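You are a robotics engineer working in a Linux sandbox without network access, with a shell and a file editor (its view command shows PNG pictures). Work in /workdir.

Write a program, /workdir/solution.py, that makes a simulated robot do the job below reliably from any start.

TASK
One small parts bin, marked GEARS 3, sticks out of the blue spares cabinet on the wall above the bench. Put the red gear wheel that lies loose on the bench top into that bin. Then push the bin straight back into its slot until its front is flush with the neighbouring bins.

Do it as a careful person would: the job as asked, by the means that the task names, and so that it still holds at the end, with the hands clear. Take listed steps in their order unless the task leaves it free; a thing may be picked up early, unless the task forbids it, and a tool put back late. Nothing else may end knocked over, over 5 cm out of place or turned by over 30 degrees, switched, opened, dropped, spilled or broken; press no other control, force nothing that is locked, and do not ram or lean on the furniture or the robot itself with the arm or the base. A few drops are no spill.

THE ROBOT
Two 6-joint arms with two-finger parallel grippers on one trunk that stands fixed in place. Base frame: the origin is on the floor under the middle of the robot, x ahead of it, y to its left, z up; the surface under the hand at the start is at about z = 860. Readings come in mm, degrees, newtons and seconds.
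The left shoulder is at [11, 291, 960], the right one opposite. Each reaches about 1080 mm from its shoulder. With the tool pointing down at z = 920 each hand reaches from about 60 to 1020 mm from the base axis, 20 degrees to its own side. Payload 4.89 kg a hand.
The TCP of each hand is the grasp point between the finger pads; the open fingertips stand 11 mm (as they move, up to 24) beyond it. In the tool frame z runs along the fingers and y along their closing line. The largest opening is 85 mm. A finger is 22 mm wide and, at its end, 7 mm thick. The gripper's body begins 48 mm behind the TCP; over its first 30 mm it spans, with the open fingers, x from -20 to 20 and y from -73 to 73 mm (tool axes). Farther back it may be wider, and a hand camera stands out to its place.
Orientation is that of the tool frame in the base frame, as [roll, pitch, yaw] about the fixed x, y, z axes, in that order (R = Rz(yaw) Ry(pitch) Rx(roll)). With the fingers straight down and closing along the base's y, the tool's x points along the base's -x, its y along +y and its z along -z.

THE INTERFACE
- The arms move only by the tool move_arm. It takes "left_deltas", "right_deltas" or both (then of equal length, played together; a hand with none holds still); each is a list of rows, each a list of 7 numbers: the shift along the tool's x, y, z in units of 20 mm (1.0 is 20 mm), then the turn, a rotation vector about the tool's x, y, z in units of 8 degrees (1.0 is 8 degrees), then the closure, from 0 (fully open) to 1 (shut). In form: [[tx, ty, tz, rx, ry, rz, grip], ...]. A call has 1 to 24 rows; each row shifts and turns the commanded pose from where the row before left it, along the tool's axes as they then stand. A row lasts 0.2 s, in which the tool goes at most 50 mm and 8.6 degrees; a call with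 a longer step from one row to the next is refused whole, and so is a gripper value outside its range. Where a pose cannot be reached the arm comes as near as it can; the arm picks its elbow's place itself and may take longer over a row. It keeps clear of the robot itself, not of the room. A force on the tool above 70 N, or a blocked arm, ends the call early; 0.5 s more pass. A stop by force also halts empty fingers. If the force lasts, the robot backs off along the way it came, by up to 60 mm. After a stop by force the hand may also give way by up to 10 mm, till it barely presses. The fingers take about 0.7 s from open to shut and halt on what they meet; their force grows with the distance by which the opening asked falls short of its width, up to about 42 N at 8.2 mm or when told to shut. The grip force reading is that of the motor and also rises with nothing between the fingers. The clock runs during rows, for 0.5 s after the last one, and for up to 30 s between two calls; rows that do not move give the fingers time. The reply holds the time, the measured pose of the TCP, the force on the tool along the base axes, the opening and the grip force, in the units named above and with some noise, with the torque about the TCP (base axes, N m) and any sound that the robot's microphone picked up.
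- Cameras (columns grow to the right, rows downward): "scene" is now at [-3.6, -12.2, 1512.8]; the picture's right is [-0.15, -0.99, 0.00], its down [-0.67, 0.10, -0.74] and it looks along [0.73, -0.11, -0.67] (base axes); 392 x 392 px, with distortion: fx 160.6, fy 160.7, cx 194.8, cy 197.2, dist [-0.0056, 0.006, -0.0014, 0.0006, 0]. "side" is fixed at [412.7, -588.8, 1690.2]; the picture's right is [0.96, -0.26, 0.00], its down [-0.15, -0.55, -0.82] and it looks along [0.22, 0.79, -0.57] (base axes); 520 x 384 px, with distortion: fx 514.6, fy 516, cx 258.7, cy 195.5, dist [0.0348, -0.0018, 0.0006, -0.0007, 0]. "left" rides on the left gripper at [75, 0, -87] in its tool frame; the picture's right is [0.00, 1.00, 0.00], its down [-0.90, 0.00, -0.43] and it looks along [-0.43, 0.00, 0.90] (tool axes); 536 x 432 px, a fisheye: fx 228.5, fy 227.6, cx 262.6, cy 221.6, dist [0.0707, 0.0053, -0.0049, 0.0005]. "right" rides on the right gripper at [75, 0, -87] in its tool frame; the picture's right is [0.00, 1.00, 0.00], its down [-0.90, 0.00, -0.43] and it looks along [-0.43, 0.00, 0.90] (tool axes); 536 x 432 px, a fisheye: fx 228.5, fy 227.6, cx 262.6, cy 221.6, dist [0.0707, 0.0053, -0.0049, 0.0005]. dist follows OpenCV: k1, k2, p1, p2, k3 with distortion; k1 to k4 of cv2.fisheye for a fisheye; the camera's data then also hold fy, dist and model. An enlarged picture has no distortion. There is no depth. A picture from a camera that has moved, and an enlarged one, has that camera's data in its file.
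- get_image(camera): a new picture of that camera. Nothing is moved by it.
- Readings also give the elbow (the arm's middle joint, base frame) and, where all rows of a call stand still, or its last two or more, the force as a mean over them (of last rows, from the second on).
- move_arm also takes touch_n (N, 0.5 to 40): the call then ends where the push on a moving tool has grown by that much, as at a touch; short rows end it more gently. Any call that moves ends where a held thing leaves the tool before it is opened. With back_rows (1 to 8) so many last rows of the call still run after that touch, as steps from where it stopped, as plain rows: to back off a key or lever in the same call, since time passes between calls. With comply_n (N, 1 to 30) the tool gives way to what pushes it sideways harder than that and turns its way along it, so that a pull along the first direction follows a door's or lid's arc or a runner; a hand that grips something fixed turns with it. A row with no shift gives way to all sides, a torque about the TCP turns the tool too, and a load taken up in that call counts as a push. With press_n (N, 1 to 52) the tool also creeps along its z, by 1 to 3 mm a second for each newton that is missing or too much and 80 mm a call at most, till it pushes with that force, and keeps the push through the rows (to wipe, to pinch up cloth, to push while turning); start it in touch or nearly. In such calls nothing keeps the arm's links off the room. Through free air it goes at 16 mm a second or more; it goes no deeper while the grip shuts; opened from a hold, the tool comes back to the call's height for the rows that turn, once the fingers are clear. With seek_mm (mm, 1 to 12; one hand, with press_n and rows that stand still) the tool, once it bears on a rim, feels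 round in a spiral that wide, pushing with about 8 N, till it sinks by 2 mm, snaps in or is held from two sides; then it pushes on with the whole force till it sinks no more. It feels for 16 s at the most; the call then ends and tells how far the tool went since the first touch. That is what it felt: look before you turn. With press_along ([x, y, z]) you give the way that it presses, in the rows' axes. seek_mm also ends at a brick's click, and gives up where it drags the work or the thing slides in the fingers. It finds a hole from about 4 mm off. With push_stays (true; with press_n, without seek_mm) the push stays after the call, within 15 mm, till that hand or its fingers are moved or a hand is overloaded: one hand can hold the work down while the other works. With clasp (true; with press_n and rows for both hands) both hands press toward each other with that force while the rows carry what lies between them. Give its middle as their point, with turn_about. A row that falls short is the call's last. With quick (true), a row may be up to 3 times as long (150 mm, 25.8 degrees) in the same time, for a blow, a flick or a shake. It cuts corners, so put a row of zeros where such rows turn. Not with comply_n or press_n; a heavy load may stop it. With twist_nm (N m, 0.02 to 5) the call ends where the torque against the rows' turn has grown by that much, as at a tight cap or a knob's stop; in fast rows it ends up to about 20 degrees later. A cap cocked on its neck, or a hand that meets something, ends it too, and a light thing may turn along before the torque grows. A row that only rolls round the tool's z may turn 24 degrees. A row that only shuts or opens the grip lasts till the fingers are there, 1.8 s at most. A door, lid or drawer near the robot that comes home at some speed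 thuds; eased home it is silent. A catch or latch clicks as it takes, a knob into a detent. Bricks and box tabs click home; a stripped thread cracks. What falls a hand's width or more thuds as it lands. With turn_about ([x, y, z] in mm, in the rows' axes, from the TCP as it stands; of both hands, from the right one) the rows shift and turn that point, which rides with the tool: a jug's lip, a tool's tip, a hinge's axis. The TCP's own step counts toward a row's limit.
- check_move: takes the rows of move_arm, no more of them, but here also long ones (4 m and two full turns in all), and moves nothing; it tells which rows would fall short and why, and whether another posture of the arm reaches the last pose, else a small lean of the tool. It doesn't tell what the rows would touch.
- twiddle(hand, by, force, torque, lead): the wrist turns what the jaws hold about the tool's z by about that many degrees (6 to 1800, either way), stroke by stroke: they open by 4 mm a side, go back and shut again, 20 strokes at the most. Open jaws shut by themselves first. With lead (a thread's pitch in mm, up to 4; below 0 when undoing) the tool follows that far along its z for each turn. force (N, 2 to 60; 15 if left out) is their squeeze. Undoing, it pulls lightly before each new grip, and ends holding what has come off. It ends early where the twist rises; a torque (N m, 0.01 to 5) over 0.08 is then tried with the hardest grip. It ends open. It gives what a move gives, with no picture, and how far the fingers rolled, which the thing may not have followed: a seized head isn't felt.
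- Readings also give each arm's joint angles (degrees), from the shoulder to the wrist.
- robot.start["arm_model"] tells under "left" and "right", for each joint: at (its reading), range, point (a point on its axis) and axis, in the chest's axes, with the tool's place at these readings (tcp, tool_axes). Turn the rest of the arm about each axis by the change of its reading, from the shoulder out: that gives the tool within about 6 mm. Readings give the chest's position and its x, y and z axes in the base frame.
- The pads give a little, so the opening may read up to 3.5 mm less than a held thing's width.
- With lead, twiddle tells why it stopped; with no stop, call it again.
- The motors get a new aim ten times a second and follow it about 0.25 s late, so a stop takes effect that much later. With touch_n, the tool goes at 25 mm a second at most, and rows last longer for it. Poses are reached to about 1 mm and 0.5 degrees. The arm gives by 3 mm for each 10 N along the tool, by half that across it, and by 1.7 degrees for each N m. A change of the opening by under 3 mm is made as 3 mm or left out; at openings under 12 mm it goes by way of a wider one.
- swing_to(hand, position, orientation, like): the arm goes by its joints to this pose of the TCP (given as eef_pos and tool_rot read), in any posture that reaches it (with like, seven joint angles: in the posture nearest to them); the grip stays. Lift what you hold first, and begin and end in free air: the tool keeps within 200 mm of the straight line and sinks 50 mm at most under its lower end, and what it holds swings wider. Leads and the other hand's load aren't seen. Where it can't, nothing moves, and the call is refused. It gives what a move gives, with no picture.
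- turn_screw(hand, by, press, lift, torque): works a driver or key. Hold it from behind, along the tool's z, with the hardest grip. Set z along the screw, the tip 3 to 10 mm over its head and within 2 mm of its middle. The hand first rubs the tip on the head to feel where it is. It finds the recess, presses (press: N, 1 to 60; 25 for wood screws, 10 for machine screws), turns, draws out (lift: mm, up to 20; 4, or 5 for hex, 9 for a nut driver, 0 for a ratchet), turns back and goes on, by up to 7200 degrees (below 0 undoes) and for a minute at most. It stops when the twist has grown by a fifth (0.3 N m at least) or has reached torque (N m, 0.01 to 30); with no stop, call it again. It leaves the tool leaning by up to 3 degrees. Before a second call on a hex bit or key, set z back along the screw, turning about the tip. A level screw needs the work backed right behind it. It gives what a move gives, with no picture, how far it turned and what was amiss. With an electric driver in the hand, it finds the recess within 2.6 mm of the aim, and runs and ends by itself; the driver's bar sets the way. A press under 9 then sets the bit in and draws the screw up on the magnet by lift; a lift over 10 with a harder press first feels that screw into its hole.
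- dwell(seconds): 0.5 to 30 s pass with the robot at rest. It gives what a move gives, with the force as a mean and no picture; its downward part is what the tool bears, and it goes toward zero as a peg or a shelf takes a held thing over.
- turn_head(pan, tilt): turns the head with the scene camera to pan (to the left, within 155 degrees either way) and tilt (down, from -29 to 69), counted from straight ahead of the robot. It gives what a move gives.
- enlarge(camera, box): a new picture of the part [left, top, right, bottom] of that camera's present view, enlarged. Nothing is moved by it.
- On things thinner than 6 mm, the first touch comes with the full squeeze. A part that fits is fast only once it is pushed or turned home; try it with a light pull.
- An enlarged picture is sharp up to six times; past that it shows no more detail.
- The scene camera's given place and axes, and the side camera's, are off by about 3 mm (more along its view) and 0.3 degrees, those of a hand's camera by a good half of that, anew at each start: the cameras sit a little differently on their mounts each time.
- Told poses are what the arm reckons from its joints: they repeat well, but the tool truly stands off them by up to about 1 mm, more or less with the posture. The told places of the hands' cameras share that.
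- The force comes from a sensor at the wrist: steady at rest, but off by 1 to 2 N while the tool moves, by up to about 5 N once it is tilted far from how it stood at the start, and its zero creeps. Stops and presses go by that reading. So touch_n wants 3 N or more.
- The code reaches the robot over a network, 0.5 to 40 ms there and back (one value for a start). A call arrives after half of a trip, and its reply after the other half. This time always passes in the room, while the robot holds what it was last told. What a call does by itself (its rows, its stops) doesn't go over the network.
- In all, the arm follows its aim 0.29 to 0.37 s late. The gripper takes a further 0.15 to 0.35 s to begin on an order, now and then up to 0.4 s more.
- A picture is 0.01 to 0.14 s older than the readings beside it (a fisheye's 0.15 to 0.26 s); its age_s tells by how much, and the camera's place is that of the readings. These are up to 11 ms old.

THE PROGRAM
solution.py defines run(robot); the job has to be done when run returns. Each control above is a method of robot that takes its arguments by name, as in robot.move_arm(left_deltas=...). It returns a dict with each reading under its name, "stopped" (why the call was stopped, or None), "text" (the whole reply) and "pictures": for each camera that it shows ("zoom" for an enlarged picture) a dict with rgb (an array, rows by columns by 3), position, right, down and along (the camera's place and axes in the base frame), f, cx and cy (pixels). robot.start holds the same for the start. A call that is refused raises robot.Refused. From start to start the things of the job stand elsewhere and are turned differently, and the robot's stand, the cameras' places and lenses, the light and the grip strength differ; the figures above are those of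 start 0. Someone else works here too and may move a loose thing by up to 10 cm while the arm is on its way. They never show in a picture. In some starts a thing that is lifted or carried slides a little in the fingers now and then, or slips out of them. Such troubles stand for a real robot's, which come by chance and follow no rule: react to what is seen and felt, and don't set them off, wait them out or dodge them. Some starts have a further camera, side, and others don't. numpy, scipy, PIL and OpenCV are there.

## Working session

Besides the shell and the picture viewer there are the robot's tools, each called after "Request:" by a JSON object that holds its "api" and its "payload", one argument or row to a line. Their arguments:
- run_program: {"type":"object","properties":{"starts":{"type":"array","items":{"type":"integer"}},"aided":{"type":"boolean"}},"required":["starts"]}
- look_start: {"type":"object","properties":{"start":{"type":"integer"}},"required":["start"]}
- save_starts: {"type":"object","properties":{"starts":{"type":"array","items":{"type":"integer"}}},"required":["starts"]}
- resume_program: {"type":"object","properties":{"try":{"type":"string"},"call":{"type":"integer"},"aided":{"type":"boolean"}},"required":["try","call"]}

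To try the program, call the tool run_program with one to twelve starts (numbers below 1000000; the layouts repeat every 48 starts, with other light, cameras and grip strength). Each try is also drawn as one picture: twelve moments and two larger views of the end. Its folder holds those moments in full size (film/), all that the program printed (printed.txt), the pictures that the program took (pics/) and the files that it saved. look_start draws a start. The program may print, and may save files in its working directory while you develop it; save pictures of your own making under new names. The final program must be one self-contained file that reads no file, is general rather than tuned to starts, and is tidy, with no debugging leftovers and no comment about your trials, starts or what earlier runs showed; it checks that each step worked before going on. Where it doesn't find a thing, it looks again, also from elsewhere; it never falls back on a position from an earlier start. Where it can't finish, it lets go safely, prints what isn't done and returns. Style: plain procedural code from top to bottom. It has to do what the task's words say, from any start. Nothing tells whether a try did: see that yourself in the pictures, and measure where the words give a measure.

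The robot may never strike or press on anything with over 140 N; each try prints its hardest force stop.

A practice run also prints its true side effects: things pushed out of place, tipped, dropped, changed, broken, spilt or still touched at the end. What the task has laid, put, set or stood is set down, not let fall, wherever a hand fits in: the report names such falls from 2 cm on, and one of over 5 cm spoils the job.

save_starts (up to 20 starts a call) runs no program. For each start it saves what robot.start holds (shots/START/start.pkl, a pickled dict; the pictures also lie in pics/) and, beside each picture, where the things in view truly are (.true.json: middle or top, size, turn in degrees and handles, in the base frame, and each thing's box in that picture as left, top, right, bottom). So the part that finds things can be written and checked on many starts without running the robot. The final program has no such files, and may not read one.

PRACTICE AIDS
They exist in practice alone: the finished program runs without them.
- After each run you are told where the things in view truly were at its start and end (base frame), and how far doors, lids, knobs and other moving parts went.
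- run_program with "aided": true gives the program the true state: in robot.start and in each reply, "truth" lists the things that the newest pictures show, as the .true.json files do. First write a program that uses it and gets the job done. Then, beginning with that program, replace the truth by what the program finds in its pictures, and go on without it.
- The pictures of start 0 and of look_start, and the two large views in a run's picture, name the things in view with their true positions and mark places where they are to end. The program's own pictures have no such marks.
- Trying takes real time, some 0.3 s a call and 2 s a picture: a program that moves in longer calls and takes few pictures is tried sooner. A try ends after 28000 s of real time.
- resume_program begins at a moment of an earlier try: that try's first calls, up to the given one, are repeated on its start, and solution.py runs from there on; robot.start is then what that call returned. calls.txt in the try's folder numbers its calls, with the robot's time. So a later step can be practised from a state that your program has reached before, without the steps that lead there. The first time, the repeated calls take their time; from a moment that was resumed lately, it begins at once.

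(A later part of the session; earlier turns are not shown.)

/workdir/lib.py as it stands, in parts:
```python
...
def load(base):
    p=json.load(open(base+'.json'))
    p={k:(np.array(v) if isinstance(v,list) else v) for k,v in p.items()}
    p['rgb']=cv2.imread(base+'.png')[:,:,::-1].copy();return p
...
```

Request:
{"api": "run_program", "payload": {
  "starts": [36,37,38,39,40,41,42,43,44,45,46,47],
  "aided": false
}}

```text
start 36: the program ran to its end; ended at 146 s after 74 calls; force stops 0; side effects: none; picture: runs/025_start36/film.png
truly, at the start (base frame, mm): gear wheel middle [541.0, -48.0, 864.0], turned -48.0 degrees; gears three drawer inside top [788.0, 20.0, 1139.0], turned -90.0 degrees; gears three drawer middle [806.0, 20.0, 1151.0], slid to 100.0 (shut 0.0, open 110.0); toy carousel top middle [377.0, 130.0, 995.0], turned to -0.0 degrees (shut 0.0, open 360.0)
truly, at the end (base frame, mm): gear wheel middle [878.0, 39.0, 1145.0], turned -75.0 degrees; gears three drawer inside top [888.0, 20.0, 1139.0], turned -90.0 degrees; gears three drawer middle [906.0, 20.0, 1151.0], slid to -0.0 (shut 0.0, open 110.0); light bulb middle [450.0, 414.0, 917.0], turned -90.0 degrees; wooden toy boat middle [420.0, 645.0, 877.0], turned -90.0 degrees; toy boat cabin middle [475.0, 505.0, 877.0], turned 0.0 degrees; wooden toy boat middle [530.0, 645.0, 877.0], turned -90.0 degrees; cordless glue gun power switch middle [750.0, 618.0, 1046.0], turned to 0.0 degrees (shut 0.0, open 90.0); light bulb middle [450.0, 350.0, 917.0], turned -90.0 degrees; toy boat cabin middle [550.0, 505.0, 877.0], turned 0.0 degrees; sanding block middle [415.0, 802.0, 875.0], turned 0.0 degrees; battery tester contact slide middle [608.0, -325.0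, 984.0], slid to -0.0 (shut 0.0, open 26.0)
truly, parts that move: gears three drawer slides from 0 (shut) to 110 (open) mm: 100 at the start, -0 to 100 on the way, -0 at the end; toy carousel top turns from 0 (shut) to 360 (open) degrees: -0 at the start, -0 to -0 on the way, -0 at the end; cordless glue gun power switch turns from 0 (shut) to 90 (open) degrees: 0 at the start, 0 to 0 on the way, 0 at the end; battery tester contact slide slides from 0 (shut) to 26 (open) mm: -0 at the start, -0 to -0 on the way, -0 at the end; knobs three drawer slides from 0 (shut) to 110 (open) mm: 0 at the start, 0 to 0 on the way, 0 at the end; motors three drawer slides from 0 (shut) to 110 (open) mm: -0 at the start, -0 to -0 on the way, -0 at the end; knobs two drawer slides from 0 (shut) to 110 (open) mm: 0 at the start, 0 to 0 on the way, 0 at the end; knobs four drawer slides from 0 (shut) to 110 (open) mm: 0 at the start, 0 to 0 on the way, 0 at the end
Done: the gear wheel is in the bin, and the bin is flush.

start 37: the program ran to its end; ended at 160 s after 82 calls; force stops 0; side effects: none; picture: runs/025_start37/film.png
truly, at the start (base frame, mm): gear wheel middle [613.0, 75.0, 864.0], turned -49.0 degrees; gears three drawer inside top [838.0, 120.0, 1139.0], turned -90.0 degrees; gears three drawer middle [856.0, 120.0, 1151.0], slid to 100.0 (shut 0.0, open 110.0); toy carousel top middle [500.0, 193.0, 995.0], turned to -0.0 degrees (shut 0.0, open 360.0)
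truly, at the end (base frame, mm): gear wheel middle [959.0, 120.0, 1145.0], turned -60.0 degrees; gears three drawer inside top [938.0, 120.0, 1139.0], turned -90.0 degrees; gears three drawer middle [956.0, 120.0, 1151.0], slid to -0.0 (shut 0.0, open 110.0); light bulb middle [500.0, 514.0, 917.0], turned -90.0 degrees; light bulb middle [500.0, 450.0, 917.0], turned -90.0 degrees; toy boat cabin middle [525.0, 605.0, 877.0], turned 0.0 degrees; light bulb middle [500.0, 386.0, 917.0], turned -90.0 degrees; wooden toy boat middle [470.0, 745.0, 877.0], turned -90.0 degrees; toy boat cabin middle [600.0, 605.0, 877.0], turned 0.0 degrees; bulb stand middle [500.0, 450.0, 875.0], turned -90.0 degrees; wooden toy boat middle [580.0, 745.0, 877.0], turned -90.0 degrees
truly, parts that move: gears three drawer slides from 0 (shut) to 110 (open) mm: 100 at the start, -0 to 100 on the way, -0 at the end; toy carousel top turns from 0 (shut) to 360 (open) degrees: -0 at the start, -0 to -0 on the way, -0 at the end; knobs three drawer slides from 0 (shut) to 110 (open) mm: 0 at the start, 0 to 0 on the way, 0 at the end; knobs two drawer slides from 0 (shut) to 110 (open) mm: 0 at the start, 0 to 0 on the way, 0 at the end; motors three drawer slides from 0 (shut) to 110 (open) mm: -0 at the start, -0 to -0 on the way, -0 at the end; knobs four drawer slides from 0 (shut) to 110 (open) mm: 0 at the start, 0 to 0 on the way, 0 at the end; motors two drawer slides from 0 (shut) to 110 (open) mm: -0 at the start, -0 to -0 on the way, -0 at the end; motors four drawer slides from 0 (shut) to 110 (open) mm: -0 at the start, -0 to -0 on the way, -0 at the end
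Done: the gear wheel is in the bin, and the bin is flush.

start 38: the program ran to its end; ended at 144 s after 74 calls; force stops 0; side effects: none; picture: runs/025_start38/film.png
truly, at the start (base frame, mm): gear wheel middle [355.0, -10.0, 864.0], turned -80.0 degrees; gears three drawer inside top [788.0, 20.0, 1139.0], turned -90.0 degrees; gears three drawer middle [806.0, 20.0, 1151.0], slid to 100.0 (shut 0.0, open 110.0); toy carousel top middle [450.0, 47.0, 995.0], turned to -0.0 degrees (shut 0.0, open 360.0)
truly, at the end (base frame, mm): gear wheel middle [900.0, 19.0, 1145.0], turned -73.0 degrees; gears three drawer inside top [888.0, 20.0, 1139.0], turned -90.0 degrees; gears three drawer middle [906.0, 20.0, 1151.0], slid to -0.0 (shut 0.0, open 110.0); light bulb middle [450.0, 414.0, 917.0], turned -90.0 degrees; wooden toy boat middle [420.0, 645.0, 877.0], turned -90.0 degrees; toy boat cabin middle [475.0, 505.0, 877.0], turned 0.0 degrees; wooden toy boat middle [530.0, 645.0, 877.0], turned -90.0 degrees; cordless glue gun power switch middle [750.0, 618.0, 1046.0], turned to 0.0 degrees (shut 0.0, open 90.0); light bulb middle [450.0, 350.0, 917.0], turned -90.0 degrees; toy boat cabin middle [550.0, 505.0, 877.0], turned 0.0 degrees; battery middle [440.0, -383.0, 890.0], turned -74.0 degrees; sanding block middle [415.0, 802.0, 875.0], turned 0.0 degrees; battery tester contact slide middle [608.0, -325.0, 984.0], slid to -0.0 (shut 0.0, open 26.0)
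truly, parts that move: gears three drawer slides from 0 (shut) to 110 (open) mm: 100 at the start, -0 to 100 on the way, -0 at the end; toy carousel top turns from 0 (shut) to 360 (open) degrees: -0 at the start, -0 to -0 on the way, -0 at the end; cordless glue gun power switch turns from 0 (shut) to 90 (open) degrees: 0 at the start, 0 to 0 on the way, 0 at the end; battery tester contact slide slides from 0 (shut) to 26 (open) mm: -0 at the start, -0 to -0 on the way, -0 at the end; knobs three drawer slides from 0 (shut) to 110 (open) mm: 0 at the start, 0 to 0 on the way, 0 at the end; motors three drawer slides from 0 (shut) to 110 (open) mm: -0 at the start, -0 to -0 on the way, -0 at the end; knobs two drawer slides from 0 (shut) to 110 (open) mm: 0 at the start, 0 to 0 on the way, 0 at the end; knobs four drawer slides from 0 (shut) to 110 (open) mm: 0 at the start, 0 to 0 on the way, 0 at the end
Done: the gear wheel is in the bin, and the bin is flush.

start 39: the program ran to its end; ended at 151 s after 76 calls; force stops 0; side effects: none; picture: runs/025_start39/film.png
truly, at the start (base frame, mm): gear wheel middle [473.0, -24.0, 864.0], turned -78.0 degrees; gears three drawer inside top [788.0, 120.0, 1139.0], turned -90.0 degrees; gears three drawer middle [806.0, 120.0, 1151.0], slid to 100.0 (shut 0.0, open 110.0); toy carousel top middle [450.0, 190.0, 995.0], turned to -0.0 degrees (shut 0.0, open 360.0)
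truly, at the end (base frame, mm): gear wheel middle [910.0, 119.0, 1145.0], turned -101.0 degrees; gears three drawer inside top [888.0, 120.0, 1139.0], turned -90.0 degrees; gears three drawer middle [906.0, 120.0, 1151.0], slid to -0.0 (shut 0.0, open 110.0); light bulb middle [450.0, 514.0, 917.0], turned -90.0 degrees; light bulb middle [450.0, 450.0, 917.0], turned -90.0 degrees; toy boat cabin middle [475.0, 605.0, 877.0], turned 0.0 degrees; light bulb middle [450.0, 386.0, 917.0], turned -90.0 degrees; toy boat cabin middle [550.0, 605.0, 877.0], turned 0.0 degrees; wooden toy boat middle [420.0, 745.0, 877.0], turned -90.0 degrees; bulb stand middle [450.0, 450.0, 875.0], turned -90.0 degrees; cordless glue gun power switch middle [750.0, 718.0, 1046.0], turned to 0.0 degrees (shut 0.0, open 90.0); wooden toy boat middle [530.0, 745.0, 877.0], turned -90.0 degrees; lamp tester test key middle [655.0, 495.0, 909.0], slid to -0.0 (shut 0.0, open 3.0)
truly, parts that move: gears three drawer slides from 0 (shut) to 110 (open) mm: 100 at the start, -0 to 100 on the way, -0 at the end; toy carousel top turns from 0 (shut) to 360 (open) degrees: -0 at the start, -0 to -0 on the way, -0 at the end; cordless glue gun power switch turns from 0 (shut) to 90 (open) degrees: 0 at the start, 0 to 0 on the way, 0 at the end; lamp tester test key slides from 0 (shut) to 3 (open) mm: -0 at the start, -0 to -0 on the way, -0 at the end; knobs four drawer slides from 0 (shut) to 110 (open) mm: 0 at the start, 0 to 0 on the way, 0 at the end; knobs three drawer slides from 0 (shut) to 110 (open) mm: 0 at the start, 0 to 0 on the way, 0 at the end; motors four drawer slides from 0 (shut) to 110 (open) mm: -0 at the start, -0 to -0 on the way, -0 at the end; battery charger left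 contact clip turns from 0 (shut) to 100 (open) degrees: 100 at the start, 100 to 100 on the way, 100 at the end
Done: the gear wheel is in the bin, and the bin is flush.

start 40: the program ran to its end; ended at 148 s after 76 calls; force stops 0; side effects: none; picture: runs/025_start40/film.png
truly, at the start (base frame, mm): gear wheel middle [512.0, -62.0, 864.0], turned 123.0 degrees; gears three drawer inside top [838.0, 70.0, 1139.0], turned -90.0 degrees; gears three drawer middle [856.0, 70.0, 1151.0], slid to 100.0 (shut 0.0, open 110.0); toy carousel top middle [456.0, 180.0, 995.0], turned to -0.0 degrees (shut 0.0, open 360.0)
truly, at the end (base frame, mm): gear wheel middle [962.0, 70.0, 1145.0], turned 124.0 degrees; gears three drawer inside top [938.0, 70.0, 1139.0], turned -90.0 degrees; gears three drawer middle [956.0, 70.0, 1151.0], slid to -0.0 (shut 0.0, open 110.0); light bulb middle [500.0, 464.0, 917.0], turned -90.0 degrees; light bulb middle [500.0, 400.0, 917.0], turned -90.0 degrees; wooden toy boat middle [470.0, 695.0, 877.0], turned -90.0 degrees; toy boat cabin middle [525.0, 555.0, 877.0], turned 0.0 degrees; toy boat cabin middle [600.0, 555.0, 877.0], turned 0.0 degrees; light bulb middle [500.0, 336.0, 917.0], turned -90.0 degrees; wooden toy boat middle [580.0, 695.0, 877.0], turned -90.0 degrees; bulb stand middle [500.0, 400.0, 875.0], turned -90.0 degrees
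truly, parts that move: gears three drawer slides from 0 (shut) to 110 (open) mm: 100 at the start, -0 to 100 on the way, -0 at the end; toy carousel top turns from 0 (shut) to 360 (open) degrees: -0 at the start, -0 to -0 on the way, -0 at the end; knobs three drawer slides from 0 (shut) to 110 (open) mm: 0 at the start, 0 to 0 on the way, 0 at the end; knobs four drawer slides from 0 (shut) to 110 (open) mm: 0 at the start, 0 to 0 on the way, 0 at the end; motors three drawer slides from 0 (shut) to 110 (open) mm: -0 at the start, -0 to -0 on the way, -0 at the end; motors four drawer slides from 0 (shut) to 110 (open) mm: -0 at the start, -0 to -0 on the way, -0 at the end; knobs two drawer slides from 0 (shut) to 110 (open) mm: 0 at the start, 0 to 0 on the way, 0 at the end; battery charger left contact clip turns from 0 (shut) to 100 (open) degrees: 100 at the start, 100 to 100 on the way, 100 at the end
Done: the gear wheel is in the bin, and the bin is flush.

start 41: the program ran to its end; ended at 208 s after 104 calls; force stops 0; side effects: none; picture: runs/025_start41/film.png
truly, at the start (base frame, mm): gear wheel middle [336.0, -163.0, 864.0], turned 135.0 degrees; gears three drawer middle [756.0, 120.0, 1151.0], slid to 100.0 (shut 0.0, open 110.0); toy carousel top middle [400.0, 184.0, 995.0], turned to -0.0 degrees (shut 0.0, open 360.0); toy carousel battery lid middle [394.0, 101.0, 943.0], turned to -0.0 degrees (shut 0.0, open 100.0)
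truly, at the end (base frame, mm): gear wheel middle [867.0, 120.0, 1145.0], turned 132.0 degrees; gears three drawer inside top [838.0, 120.0, 1139.0], turned -90.0 degrees; gears three drawer middle [856.0, 120.0, 1151.0], slid to -0.0 (shut 0.0, open 110.0); light bulb middle [400.0, 514.0, 917.0], turned -90.0 degrees; light bulb middle [400.0, 450.0, 917.0], turned -90.0 degrees; toy boat cabin middle [425.0, 605.0, 877.0], turned 0.0 degrees; cordless glue gun power switch middle [700.0, 718.0, 1046.0], turned to 0.0 degrees (shut 0.0, open 90.0); toy boat cabin middle [500.0, 605.0, 877.0], turned 0.0 degrees; light bulb middle [400.0, 386.0, 917.0], turned -90.0 degrees; wooden toy boat middle [370.0, 745.0, 877.0], turned -90.0 degrees; bulb stand middle [400.0, 450.0, 875.0], turned -90.0 degrees; wooden toy boat middle [480.0, 745.0, 877.0], turned -90.0 degrees; lamp tester test key middle [605.0, 495.0, 909.0], slid to -0.0 (shut 0.0, open 3.0); cordless glue gun trigger middle [700.0, 708.0, 962.0], slid to -0.0 (shut 0.0, open 8.0); cordless glue gun middle [700.0, 725.0, 948.0], turned 0.0 degrees
truly, parts that move: gears three drawer slides from 0 (shut) to 110 (open) mm: 100 at the start, -0 to 100 on the way, -0 at the end; toy carousel top turns from 0 (shut) to 360 (open) degrees: -0 at the start, -0 to -0 on the way, -0 at the end; toy carousel battery lid turns from 0 (shut) to 100 (open) degrees: -0 at the start, -0 to -0 on the way, -0 at the end; cordless glue gun power switch turns from 0 (shut) to 90 (open) degrees: 0 at the start, 0 to 0 on the way, 0 at the end; lamp tester test key slides from 0 (shut) to 3 (open) mm: -0 at the start, -0 to -0 on the way, -0 at the end; cordless glue gun trigger slides from 0 (shut) to 8 (open) mm: -0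 at the start, -0 to -0 on the way, -0 at the end; knobs three drawer slides from 0 (shut) to 110 (open) mm: 0 at the start, 0 to 0 on the way, 0 at the end; knobs four drawer slides from 0 (shut) to 110 (open) mm: 0 at the start, 0 to 0 on the way, 0 at the end
Done: the gear wheel is in the bin, and the bin is flush.

start 42: the program ran to its end; ended at 150 s after 76 calls; force stops 0; side effects: none; picture: runs/025_start42/film.png
truly, at the start (base frame, mm): gear wheel middle [336.0, -157.0, 864.0], turned 69.0 degrees; gears three drawer middle [756.0, 120.0, 1151.0], slid to 100.0 (shut 0.0, open 110.0); toy carousel top middle [440.0, 230.0, 995.0], turned to -0.0 degrees (shut 0.0, open 360.0); battery tester contact slide middle [558.0, -225.0, 984.0], slid to -0.0 (shut 0.0, open 26.0); toy carousel battery lid middle [434.0, 147.0, 943.0], turned to -0.0 degrees (shut 0.0, open 100.0)
truly, at the end (base frame, mm): gear wheel middle [861.0, 119.0, 1145.0], turned 71.0 degrees; gears three drawer inside top [838.0, 120.0, 1139.0], turned -90.0 degrees; gears three drawer middle [856.0, 120.0, 1151.0], slid to -0.0 (shut 0.0, open 110.0); light bulb middle [400.0, 514.0, 917.0], turned -90.0 degrees; light bulb middle [400.0, 450.0, 917.0], turned -90.0 degrees; toy boat cabin middle [425.0, 605.0, 877.0], turned 0.0 degrees; cordless glue gun power switch middle [700.0, 718.0, 1046.0], turned to 0.0 degrees (shut 0.0, open 90.0); light bulb middle [400.0, 386.0, 917.0], turned -90.0 degrees; toy boat cabin middle [500.0, 605.0, 877.0], turned 0.0 degrees; wooden toy boat middle [370.0, 745.0, 877.0], turned -90.0 degrees; bulb stand middle [400.0, 450.0, 875.0], turned -90.0 degrees; lamp tester test key middle [605.0, 495.0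, 909.0], slid to -0.0 (shut 0.0, open 3.0); wooden toy boat middle [480.0, 745.0, 877.0], turned -90.0 degrees; cordless glue gun trigger middle [700.0, 708.0, 962.0], slid to -0.0 (shut 0.0, open 8.0); cordless glue gun middle [700.0, 725.0, 948.0], turned 0.0 degrees
truly, parts that move: gears three drawer slides from 0 (shut) to 110 (open) mm: 100 at the start, -0 to 100 on the way, -0 at the end; toy carousel top turns from 0 (shut) to 360 (open) degrees: -0 at the start, -0 to -0 on the way, -0 at the end; battery tester contact slide slides from 0 (shut) to 26 (open) mm: -0 at the start, -0 to -0 on the way, -0 at the end; toy carousel battery lid turns from 0 (shut) to 100 (open) degrees: -0 at the start, -0 to -0 on the way, -0 at the end; cordless glue gun power switch turns from 0 (shut) to 90 (open) degrees: 0 at the start, 0 to 0 on the way, 0 at the end; lamp tester test key slides from 0 (shut) to 3 (open) mm: -0 at the start, -0 to -0 on the way, -0 at the end; cordless glue gun trigger slides from 0 (shut) to 8 (open) mm: -0 at the start, -0 to -0 on the way, -0 at the end; knobs three drawer slides from 0 (shut) to 110 (open) mm: 0 at the start, 0 to 0 on the way, 0 at the end
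Done: the gear wheel is in the bin, and the bin is flush.

start 43: the program ran to its end; ended at 141 s after 74 calls; force stops 0; side effects: none; picture: runs/025_start43/film.png
truly, at the start (base frame, mm): gear wheel middle [380.0, 71.0, 864.0], turned 136.0 degrees; gears three drawer inside top [788.0, 170.0, 1139.0], turned -90.0 degrees; gears three drawer middle [806.0, 170.0, 1151.0], slid to 100.0 (shut 0.0, open 110.0); toy carousel top middle [450.0, 324.0, 995.0], turned to -0.0 degrees (shut 0.0, open 360.0); toy carousel battery lid middle [444.0, 241.0, 943.0], turned to -0.0 degrees (shut 0.0, open 100.0)
truly, at the end (base frame, mm): gear wheel middle [903.0, 168.0, 1145.0], turned 145.0 degrees; gears three drawer inside top [888.0, 170.0, 1139.0], turned -90.0 degrees; gears three drawer middle [906.0, 170.0, 1151.0], slid to -0.0 (shut 0.0, open 110.0); light bulb middle [450.0, 564.0, 917.0], turned -90.0 degrees; light bulb middle [450.0, 500.0, 917.0], turned -90.0 degrees; light bulb middle [450.0, 436.0, 917.0], turned -90.0 degrees; toy carousel top middle [450.0, 324.0, 995.0], turned to -0.0 degrees (shut 0.0, open 360.0); toy boat cabin middle [475.0, 655.0, 877.0], turned 0.0 degrees; bulb stand middle [450.0, 500.0, 875.0], turned -90.0 degrees; toy boat cabin middle [550.0, 655.0, 877.0], turned 0.0 degrees; lamp tester test key middle [655.0, 545.0, 909.0], slid to -0.0 (shut 0.0, open 3.0); cordless glue gun power switch middle [750.0, 768.0, 1046.0], turned to 0.0 degrees (shut 0.0, open 90.0); wooden toy boat middle [530.0, 795.0, 877.0], turned -90.0 degrees
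truly, parts that move: gears three drawer slides from 0 (shut) to 110 (open) mm: 100 at the start, -0 to 100 on the way, -0 at the end; toy carousel top turns from 0 (shut) to 360 (open) degrees: -0 at the start, -0 to -0 on the way, -0 at the end; toy carousel battery lid turns from 0 (shut) to 100 (open) degrees: -0 at the start, -0 to -0 on the way, -0 at the end; lamp tester test key slides from 0 (shut) to 3 (open) mm: -0 at the start, -0 to -0 on the way, -0 at the end; cordless glue gun power switch turns from 0 (shut) to 90 (open) degrees: 0 at the start, 0 to 0 on the way, 0 at the end; knobs three drawer slides from 0 (shut) to 110 (open) mm: 0 at the start, 0 to 0 on the way, 0 at the end; motors three drawer slides from 0 (shut) to 110 (open) mm: -0 at the start, -0 to -0 on the way, -0 at the end; knobs two drawer slides from 0 (shut) to 110 (open) mm: 0 at the start, 0 to 0 on the way, 0 at the end
Done: the gear wheel is in the bin, and the bin is flush.

start 44: the program ran to its end; ended at 143 s after 74 calls; force stops 0; side effects: none; picture: runs/025_start44/film.png
truly, at the start (base frame, mm): gear wheel middle [540.0, -73.0, 864.0], turned 21.0 degrees; gears three drawer middle [756.0, -30.0, 1151.0], slid to 100.0 (shut 0.0, open 110.0); toy carousel top middle [440.0, 80.0, 995.0], turned to -0.0 degrees (shut 0.0, open 360.0); yellow-labelled return carton front flap middle [658.0, 306.0, 1621.0], turned to 104.0 degrees (shut 0.0, open 260.0); toy carousel battery lid middle [434.0, -3.0, 943.0], turned to -0.0 degrees (shut 0.0, open 100.0)
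truly, at the end (base frame, mm): gear wheel middle [853.0, -30.0, 1145.0], turned 12.0 degrees; gears three drawer inside top [838.0, -30.0, 1139.0], turned -90.0 degrees; gears three drawer middle [856.0, -30.0, 1151.0], slid to -0.0 (shut 0.0, open 110.0); cordless glue gun power switch middle [700.0, 568.0, 1046.0], turned to 0.0 degrees (shut 0.0, open 90.0); wooden toy boat middle [370.0, 595.0, 877.0], turned -90.0 degrees; wooden toy boat middle [480.0, 595.0, 877.0], turned -90.0 degrees; battery tester contact slide middle [558.0, -375.0, 984.0], slid to -0.0 (shut 0.0, open 26.0); light bulb middle [400.0, 364.0, 917.0], turned -90.0 degrees; toy boat cabin middle [425.0, 455.0, 877.0], turned 0.0 degrees; sanding block middle [365.0, 752.0, 875.0], turned 0.0 degrees; cordless glue gun middle [700.0, 575.0, 948.0], turned 0.0 degrees; toy boat cabin middle [500.0, 455.0, 877.0], turned 0.0 degrees; cordless glue gun trigger middle [700.0, 558.0, 962.0], slid to -0.0 (shut 0.0, open 8.0); battery middle [430.0, -350.0, 890.0], turned -74.0 degrees; light bulb middle [400.0, 300.0, 917.0], turned -90.0 degrees; green-labelled return carton middle [770.0, 700.0, 1495.0], turned -88.0 degrees
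truly, parts that move: gears three drawer slides from 0 (shut) to 110 (open) mm: 100 at the start, -0 to 100 on the way, -0 at the end; toy carousel top turns from 0 (shut) to 360 (open) degrees: -0 at the start, -0 to -0 on the way, -0 at the end; yellow-labelled return carton front flap turns from 0 (shut) to 260 (open) degrees: 104 at the start, 104 to 104 on the way, 104 at the end; toy carousel battery lid turns from 0 (shut) to 100 (open) degrees: -0 at the start, -0 to -0 on the way, -0 at the end; cordless glue gun power switch turns from 0 (shut) to 90 (open) degrees: 0 at the start, 0 to 0 on the way, 0 at the end; cordless glue gun trigger slides from 0 (shut) to 8 (open) mm: -0 at the start, -0 to -0 on the way, -0 at the end; battery tester contact slide slides from 0 (shut) to 26 (open) mm: -0 at the start, -0 to -0 on the way, -0 at the end; knobs three drawer slides from 0 (shut) to 110 (open) mm: 0 at the start, 0 to 0 on the way, 0 at the end
Done: the gear wheel is in the bin, and the bin is flush.

start 45: the program ran to its end; ended at 158 s after 79 calls; force stops 0; side effects: none; picture: runs/025_start45/film.png
truly, at the start (base frame, mm): gear wheel middle [340.0, 109.0, 864.0], turned -57.0 degrees; gears three drawer middle [756.0, 170.0, 1151.0], slid to 100.0 (shut 0.0, open 110.0); toy carousel top middle [433.0, 280.0, 995.0], turned to -0.0 degrees (shut 0.0, open 360.0); battery tester contact slide middle [558.0, -175.0, 984.0], slid to -0.0 (shut 0.0, open 26.0)
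truly, at the end (base frame, mm): gear wheel middle [862.0, 170.0, 1145.0], turned -56.0 degrees; gears three drawer inside top [838.0, 170.0, 1139.0], turned -90.0 degrees; gears three drawer middle [856.0, 170.0, 1151.0], slid to -0.0 (shut 0.0, open 110.0); light bulb middle [400.0, 564.0, 917.0], turned -90.0 degrees; light bulb middle [400.0, 500.0, 917.0], turned -90.0 degrees; light bulb middle [400.0, 436.0, 917.0], turned -90.0 degrees; toy boat cabin middle [500.0, 655.0, 877.0], turned 0.0 degrees; bulb stand middle [400.0, 500.0, 875.0], turned -90.0 degrees; cordless glue gun power switch middle [700.0, 768.0, 1046.0], turned to 0.0 degrees (shut 0.0, open 90.0); lamp tester test key middle [605.0, 545.0, 909.0], slid to -0.0 (shut 0.0, open 3.0); toy carousel top middle [433.0, 280.0, 995.0], turned to -0.0 degrees (shut 0.0, open 360.0); yellow-labelled return carton middle [770.0, 500.0, 1495.0], turned -93.0 degrees; cordless glue gun trigger middle [700.0, 758.0, 962.0], slid to -0.0 (shut 0.0, open 8.0)
truly, parts that move: gears three drawer slides from 0 (shut) to 110 (open) mm: 100 at the start, -0 to 100 on the way, -0 at the end; toy carousel top turns from 0 (shut) to 360 (open) degrees: -0 at the start, -0 to -0 on the way, -0 at the end; battery tester contact slide slides from 0 (shut) to 26 (open) mm: -0 at the start, -0 to -0 on the way, -0 at the end; cordless glue gun power switch turns from 0 (shut) to 90 (open) degrees: 0 at the start, 0 to 0 on the way, 0 at the end; lamp tester test key slides from 0 (shut) to 3 (open) mm: -0 at the start, -0 to -0 on the way, -0 at the end; cordless glue gun trigger slides from 0 (shut) to 8 (open) mm: -0 at the start, -0 to -0 on the way, -0 at the end; knobs four drawer slides from 0 (shut) to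 110 (open) mm: 0 at the start, 0 to 0 on the way, 0 at the end; motors four drawer slides from 0 (shut) to 110 (open) mm: -0 at the start, -0 to -0 on the way, -0 at the end
Done: the gear wheel is in the bin, and the bin is flush.

start 46: the program ran to its end; ended at 273 s after 139 calls; force stops 0; side effects: none; picture: runs/025_start46/film.png
truly, at the start (base frame, mm): gear wheel middle [365.0, -137.0, 864.0], turned 52.0 degrees; gears three drawer inside top [788.0, -80.0, 1139.0], turned -90.0 degrees; gears three drawer middle [806.0, -80.0, 1151.0], slid to 100.0 (shut 0.0, open 110.0); toy carousel top middle [384.0, 30.0, 995.0], turned to -0.0 degrees (shut 0.0, open 360.0); toy carousel battery lid middle [378.0, -53.0, 943.0], turned to -0.0 degrees (shut 0.0, open 100.0)
truly, at the end (base frame, mm): gear wheel middle [910.0, -79.0, 1145.0], turned 125.0 degrees; gears three drawer inside top [888.0, -80.0, 1139.0], turned -90.0 degrees; gears three drawer middle [906.0, -80.0, 1151.0], slid to -0.0 (shut 0.0, open 110.0); wooden toy boat middle [420.0, 545.0, 877.0], turned -90.0 degrees; battery tester contact slide middle [608.0, -425.0, 984.0], slid to -0.0 (shut 0.0, open 26.0); sanding block middle [415.0, 702.0, 875.0], turned 0.0 degrees; wooden toy boat middle [530.0, 545.0, 877.0], turned -90.0 degrees; battery middle [374.0, -400.0, 890.0], turned -74.0 degrees; cordless glue gun power switch middle [750.0, 518.0, 1046.0], turned to 0.0 degrees (shut 0.0, open 90.0); toy boat cabin middle [475.0, 405.0, 877.0], turned 0.0 degrees; light bulb middle [450.0, 314.0, 917.0], turned -90.0 degrees; battery middle [374.0, -350.0, 890.0], turned -96.0 degrees; toy boat cabin middle [550.0, 405.0, 877.0], turned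 0.0 degrees
truly, parts that move: gears three drawer slides from 0 (shut) to 110 (open) mm: 100 at the start, -0 to 100 on the way, -0 at the end; toy carousel top turns from 0 (shut) to 360 (open) degrees: -0 at the start, -0 to -0 on the way, -0 at the end; toy carousel battery lid turns from 0 (shut) to 100 (open) degrees: -0 at the start, -0 to -0 on the way, -0 at the end; cordless glue gun power switch turns from 0 (shut) to 90 (open) degrees: 0 at the start, 0 to 0 on the way, 0 at the end; battery tester contact slide slides from 0 (shut) to 26 (open) mm: -0 at the start, -0 to -0 on the way, -0 at the end; knobs three drawer slides from 0 (shut) to 110 (open) mm: 0 at the start, 0 to 0 on the way, 0 at the end; motors three drawer slides from 0 (shut) to 110 (open) mm: -0 at the start, -0 to -0 on the way, -0 at the end; knobs two drawer slides from 0 (shut) to 110 (open) mm: 0 at the start, 0 to 0 on the way, 0 at the end
Done: the gear wheel is in the bin, and the bin is flush.

start 47: the program ran to its end; ended at 156 s after 82 calls; force stops 0; side effects: none; picture: runs/025_start47/film.png
truly, at the start (base frame, mm): gear wheel middle [542.0, 18.0, 864.0], turned 7.0 degrees; gears three drawer inside top [925.0, 23.0, 1139.0], turned -135.0 degrees; gears three drawer middle [937.0, 10.0, 1151.0], slid to 100.0 (shut 0.0, open 110.0)
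truly, at the end (base frame, mm): gear wheel middle [1009.0, -63.0, 1145.0], turned 12.0 degrees; gears three drawer middle [1008.0, -60.0, 1151.0], slid to -0.0 (shut 0.0, open 110.0); store lamp switch middle [641.0, -527.0, 1151.0], slid to -0.0 (shut 0.0, open 4.0)
truly, parts that move: gears three drawer slides from 0 (shut) to 110 (open) mm: 100 at the start, -0 to 100 on the way, -0 at the end; store lamp switch slides from 0 (shut) to 4 (open) mm: -0 at the start, -0 to -0 on the way, -0 at the end; knobs three drawer slides from 0 (shut) to 110 (open) mm: 0 at the start, 0 to 0 on the way, 0 at the end; toy carousel top turns from 0 (shut) to 360 (open) degrees: -0 at the start, -0 to -0 on the way, -0 at the end; motors three drawer slides from 0 (shut) to 110 (open) mm: -0 at the start, -0 to -0 on the way, -0 at the end; knobs four drawer slides from 0 (shut) to 110 (open) mm: 0 at the start, 0 to 0 on the way, 0 at the end; knobs two drawer slides from 0 (shut) to 110 (open) mm: 0 at the start, 0 to 0 on the way, 0 at the end; motors four drawer slides from 0 (shut) to 110 (open) mm: -0 at the start, -0 to -0 on the way, -0 at the end
Done: the gear wheel is in the bin, and the bin is flush.
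```

```bash
cd /workdir && cmp solution.py runs/025_start47/solution.py && echo same; for s in 36 37 38 39 40 41 42 43 44 45 46 47; do echo -n "$s "; awk '{printf "%s", ($4=="move_arm"?".":$4=="get_image"?"I":$4=="enlarge"?"z":"h")}' runs/025_start$s/calls.txt; echo; done; ls runs/025_start36/pics | grep png | tr '\n' ' '; echo; cat runs/025_start36/pics/$(ls runs/025_start36/pics | grep json | tail -4 | head -1) | head -c 600
python3 - <<'EOF'
import cv2,numpy as np,glob,json,os
for s in (36,41,46):
    ims=[]
    for f in sorted(glob.glob(f'/workdir/runs/025_start{s}/pics/*.png')):
        if 'scene' in f or 'side' in f or '000_' in f: continue
        im=cv2.resize(cv2.imread(f),(240,194));p=json.load(open(f[:-3]+'json'))
        cv2.putText(im,os.path.basename(f)[:-4]+' z%.0f'%p['position'][2],(2,14),0,0.5,(0,255,255),1);ims.append(im)
    ims+= [0*ims[0]]*(-len(ims)%8)
    cv2.imwrite(f'/workdir/my/final{s}.png',np.vstack([np.hstack(ims[i:i+8]) for i in range(0,len(ims),8)]))
EOF
```

```text
same
36 ..hz..hz.I..I..Izz..IzI..I.I.I.I.I.I....Iz.....I.............I........Izz.
37 ..hz..hz.I..I..Izz..IzI..I.I.I.I.I.I.I.I.I.I....Iz.....I.............I........Izz.
38 ..hz..hz.I..I..Izz..IzI..I.I.I.I.I.I....Iz.....I.............I........Izz.
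39 ..hz..hz.I..I...Izz..IzI..I.I.I.I.I.I....Iz.....I.............I........Izz..
40 ..hz..hz.I..I...Izz..IzI..I.I.I.I.I.I....Iz.....I.............I........Izz..
41 ..hz..hz.I..I...Izz..IzI..I.I.I.I.I.I....Iz....IzI..I.I.I....I.I.I....Iz....I.............I........Izz..
42 ..hz..hz.I..I...Izz..IzI..I.I.I.I.I.I....Iz.....I.............I........Izz..
43 ..hz..hz.I..I..Izz..IzI..I.I.I.I.I.I....Iz.....I.............I........Izz.
44 ..hz..hz.I..I..Izz..IzI..I.I.I.I.I.I....Iz.....I.............I........Izz.
45 ..hz..hz.I..I...Izz..IzI...I.I.I.I.I.I....Iz.....I.............I........Izz....
46 ..hz..hz.I..I..Izz..IzI..I.I.I.I.I.I....Iz....IzI..I.I.I.I.I.I....Iz.....I....I.I.I..IzI..I.I.I.I.I.I....Iz.....I.............I........Izz.
47 ..hz..hz.I..I..Izz..IzI..I.I.I.I.I.I.I.I.I.I....Iz.....I.............I........Izz.
000_left.png 000_right.png 000_scene.png 000_side.png 004_zoom.png 010_zoom.png 012_left.png 016_right.png 020_right.png 021_zoom.png 022_zoom.png 025_right.png 026_zoom.png 027_right.png 031_right.png 034_right.png 036_right.png 039_right.png 041_right.png 044_right.png 051_right.png 052_zoom.png 059_right.png 077_right.png 089_right.png 090_zoom.png 091_zoom.png 
{"position": [652.7, 17.9, 1228.1], "right": [-0.0112, 1.0, 0.001], "down": [0.0466, -0.0005, 0.9989], "along": [0.9989, 0.0112, -0.0466], "f": 228.5, "cx": 262.6, "cy": 221.6, "fy": 227.6, "dist": [0.0707, 0.0053, -0.0049, 0.0005], "model": "fisheye", "age_s": 0.197}
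```

View /workdir/my/final46.png

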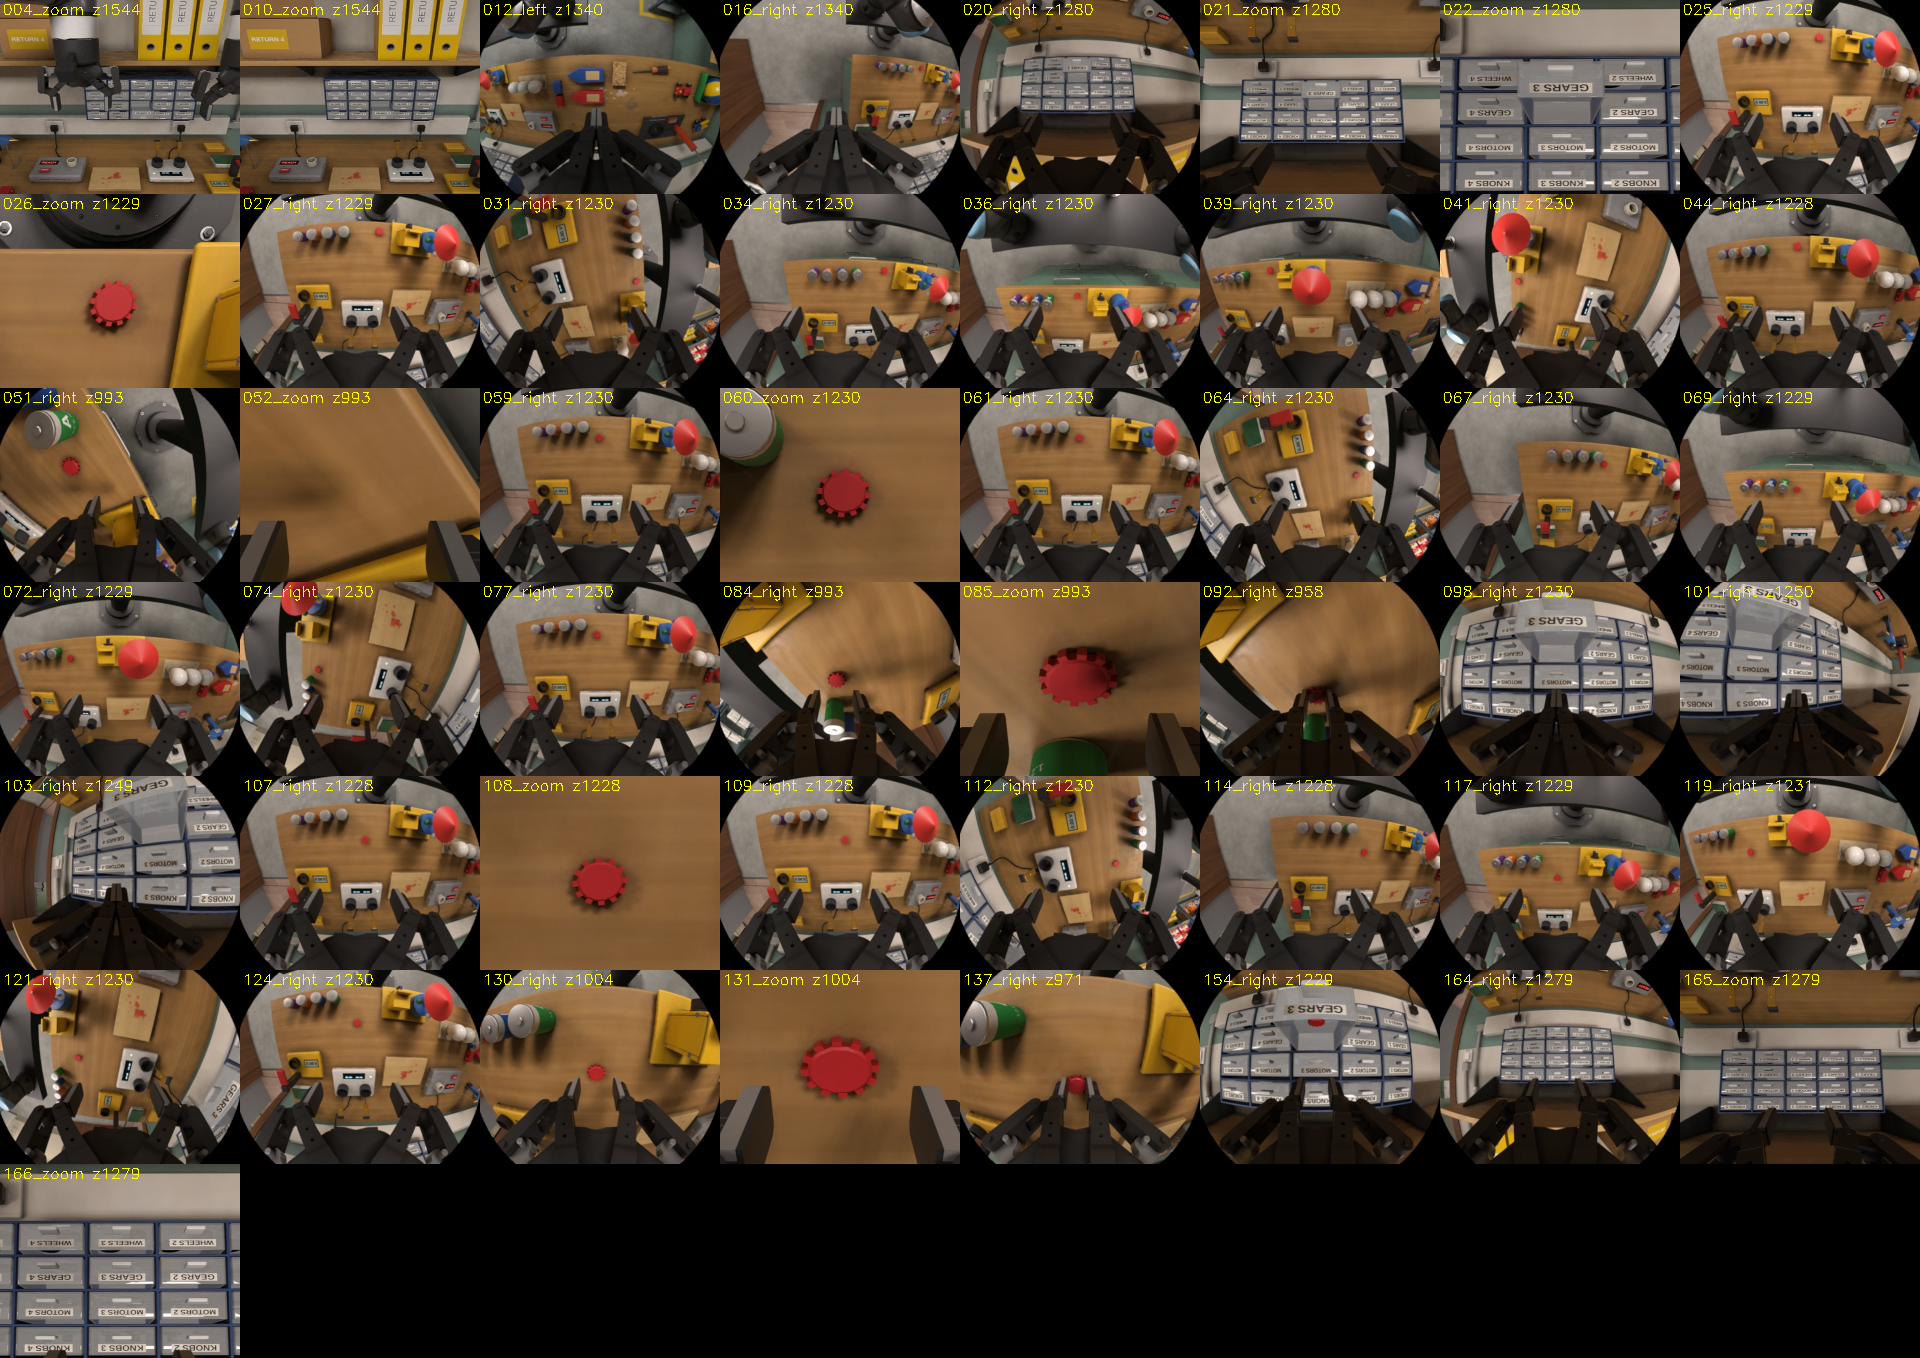

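View /workdir/my/final41.png

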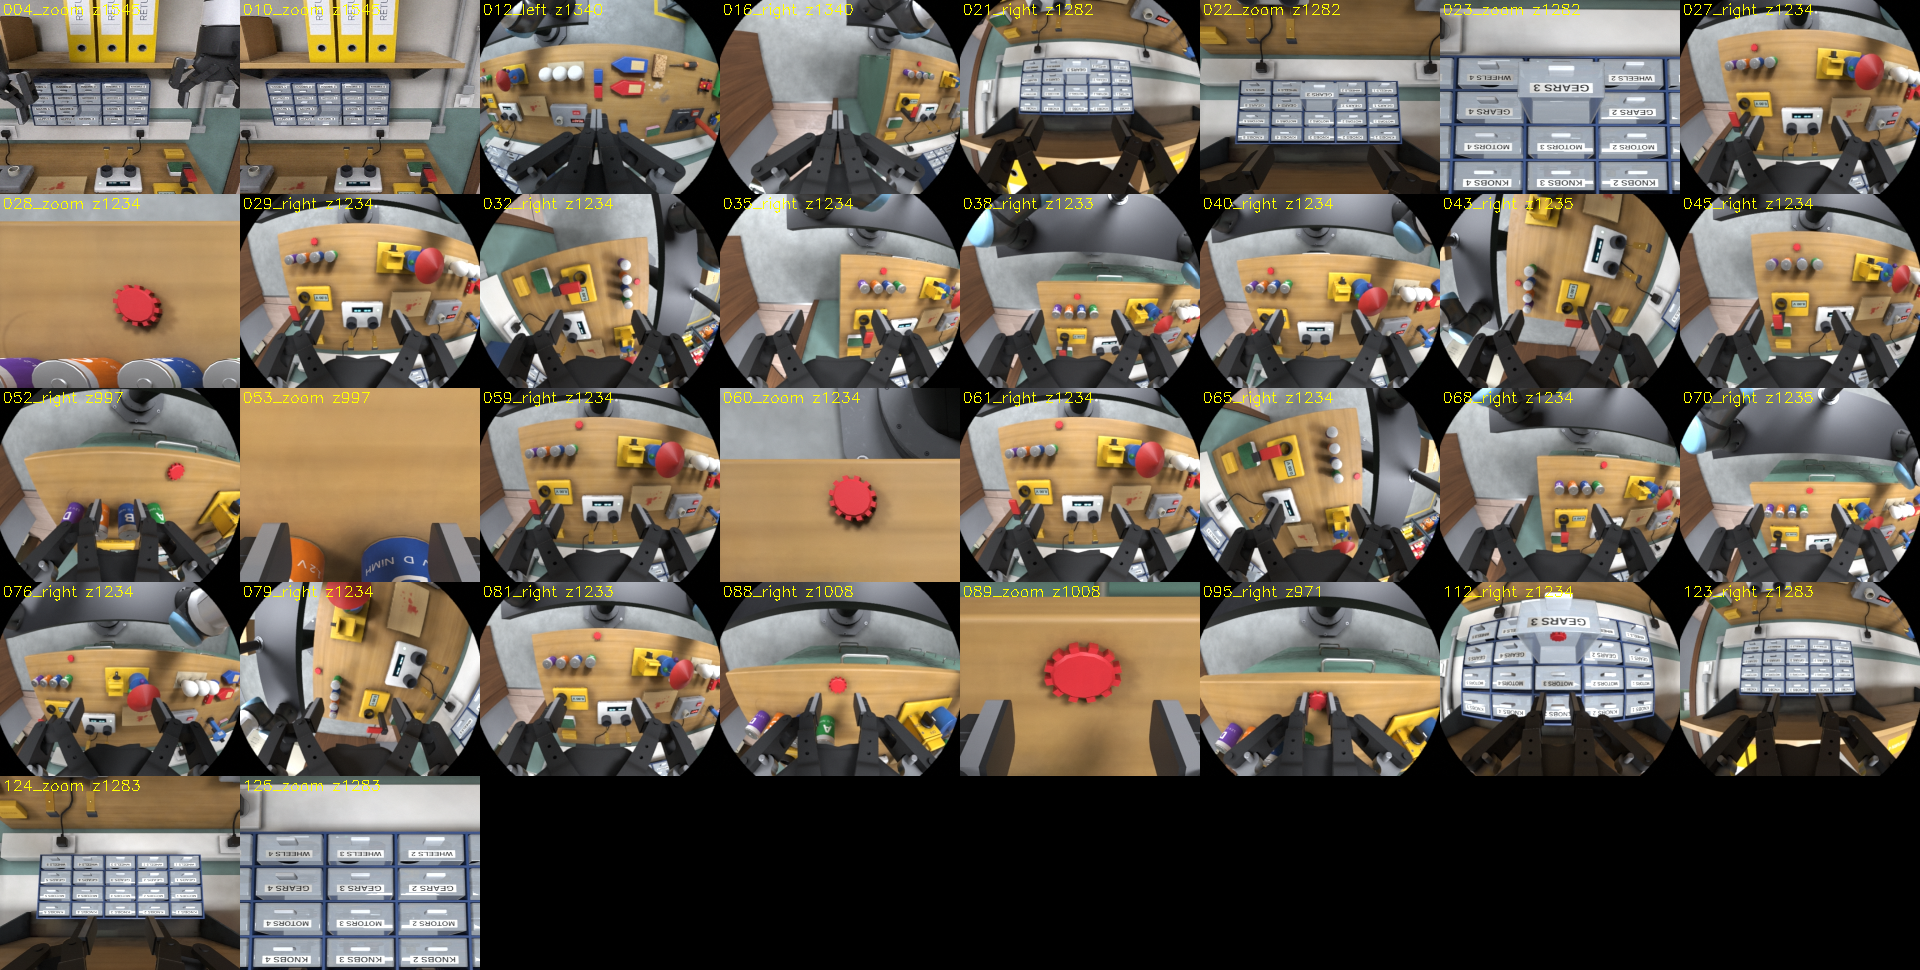

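View /workdir/my/final36.png

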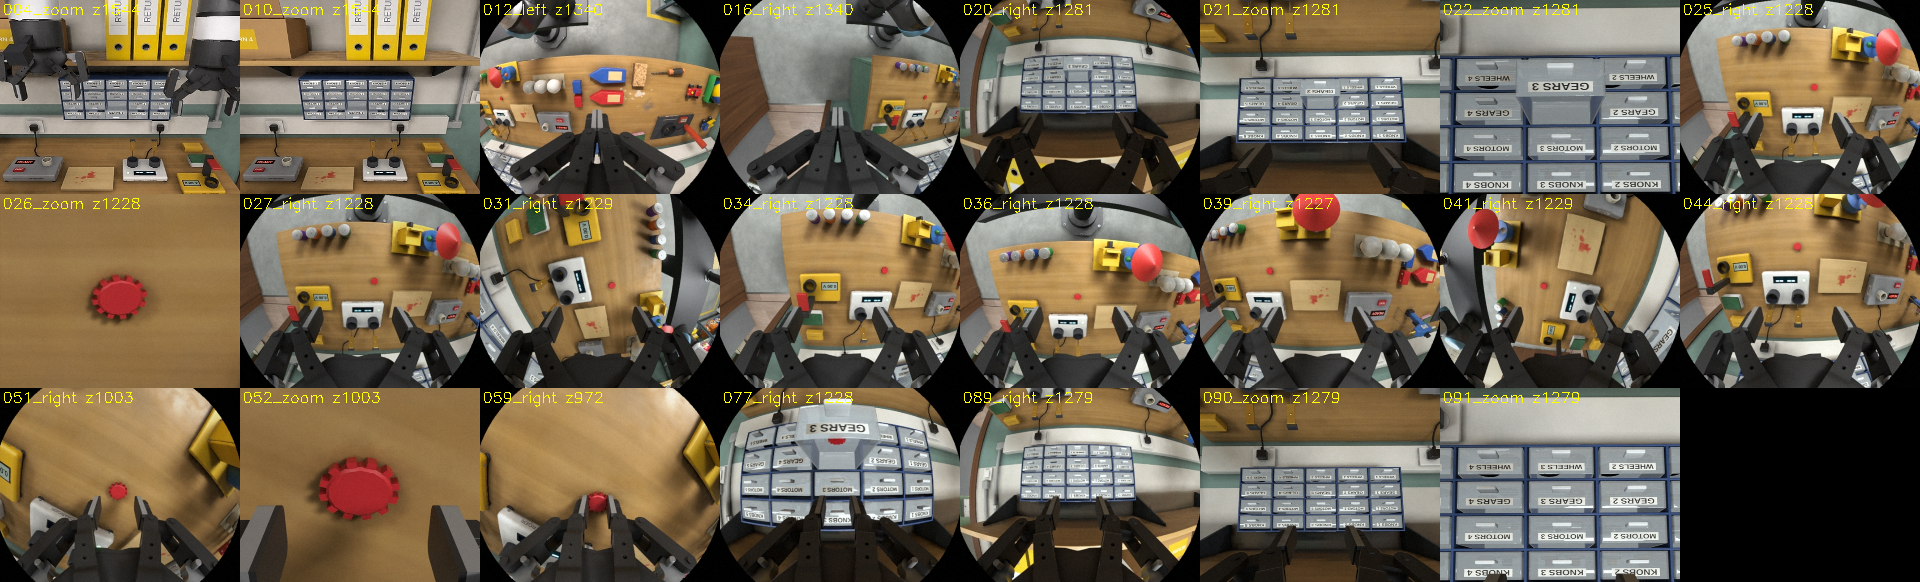

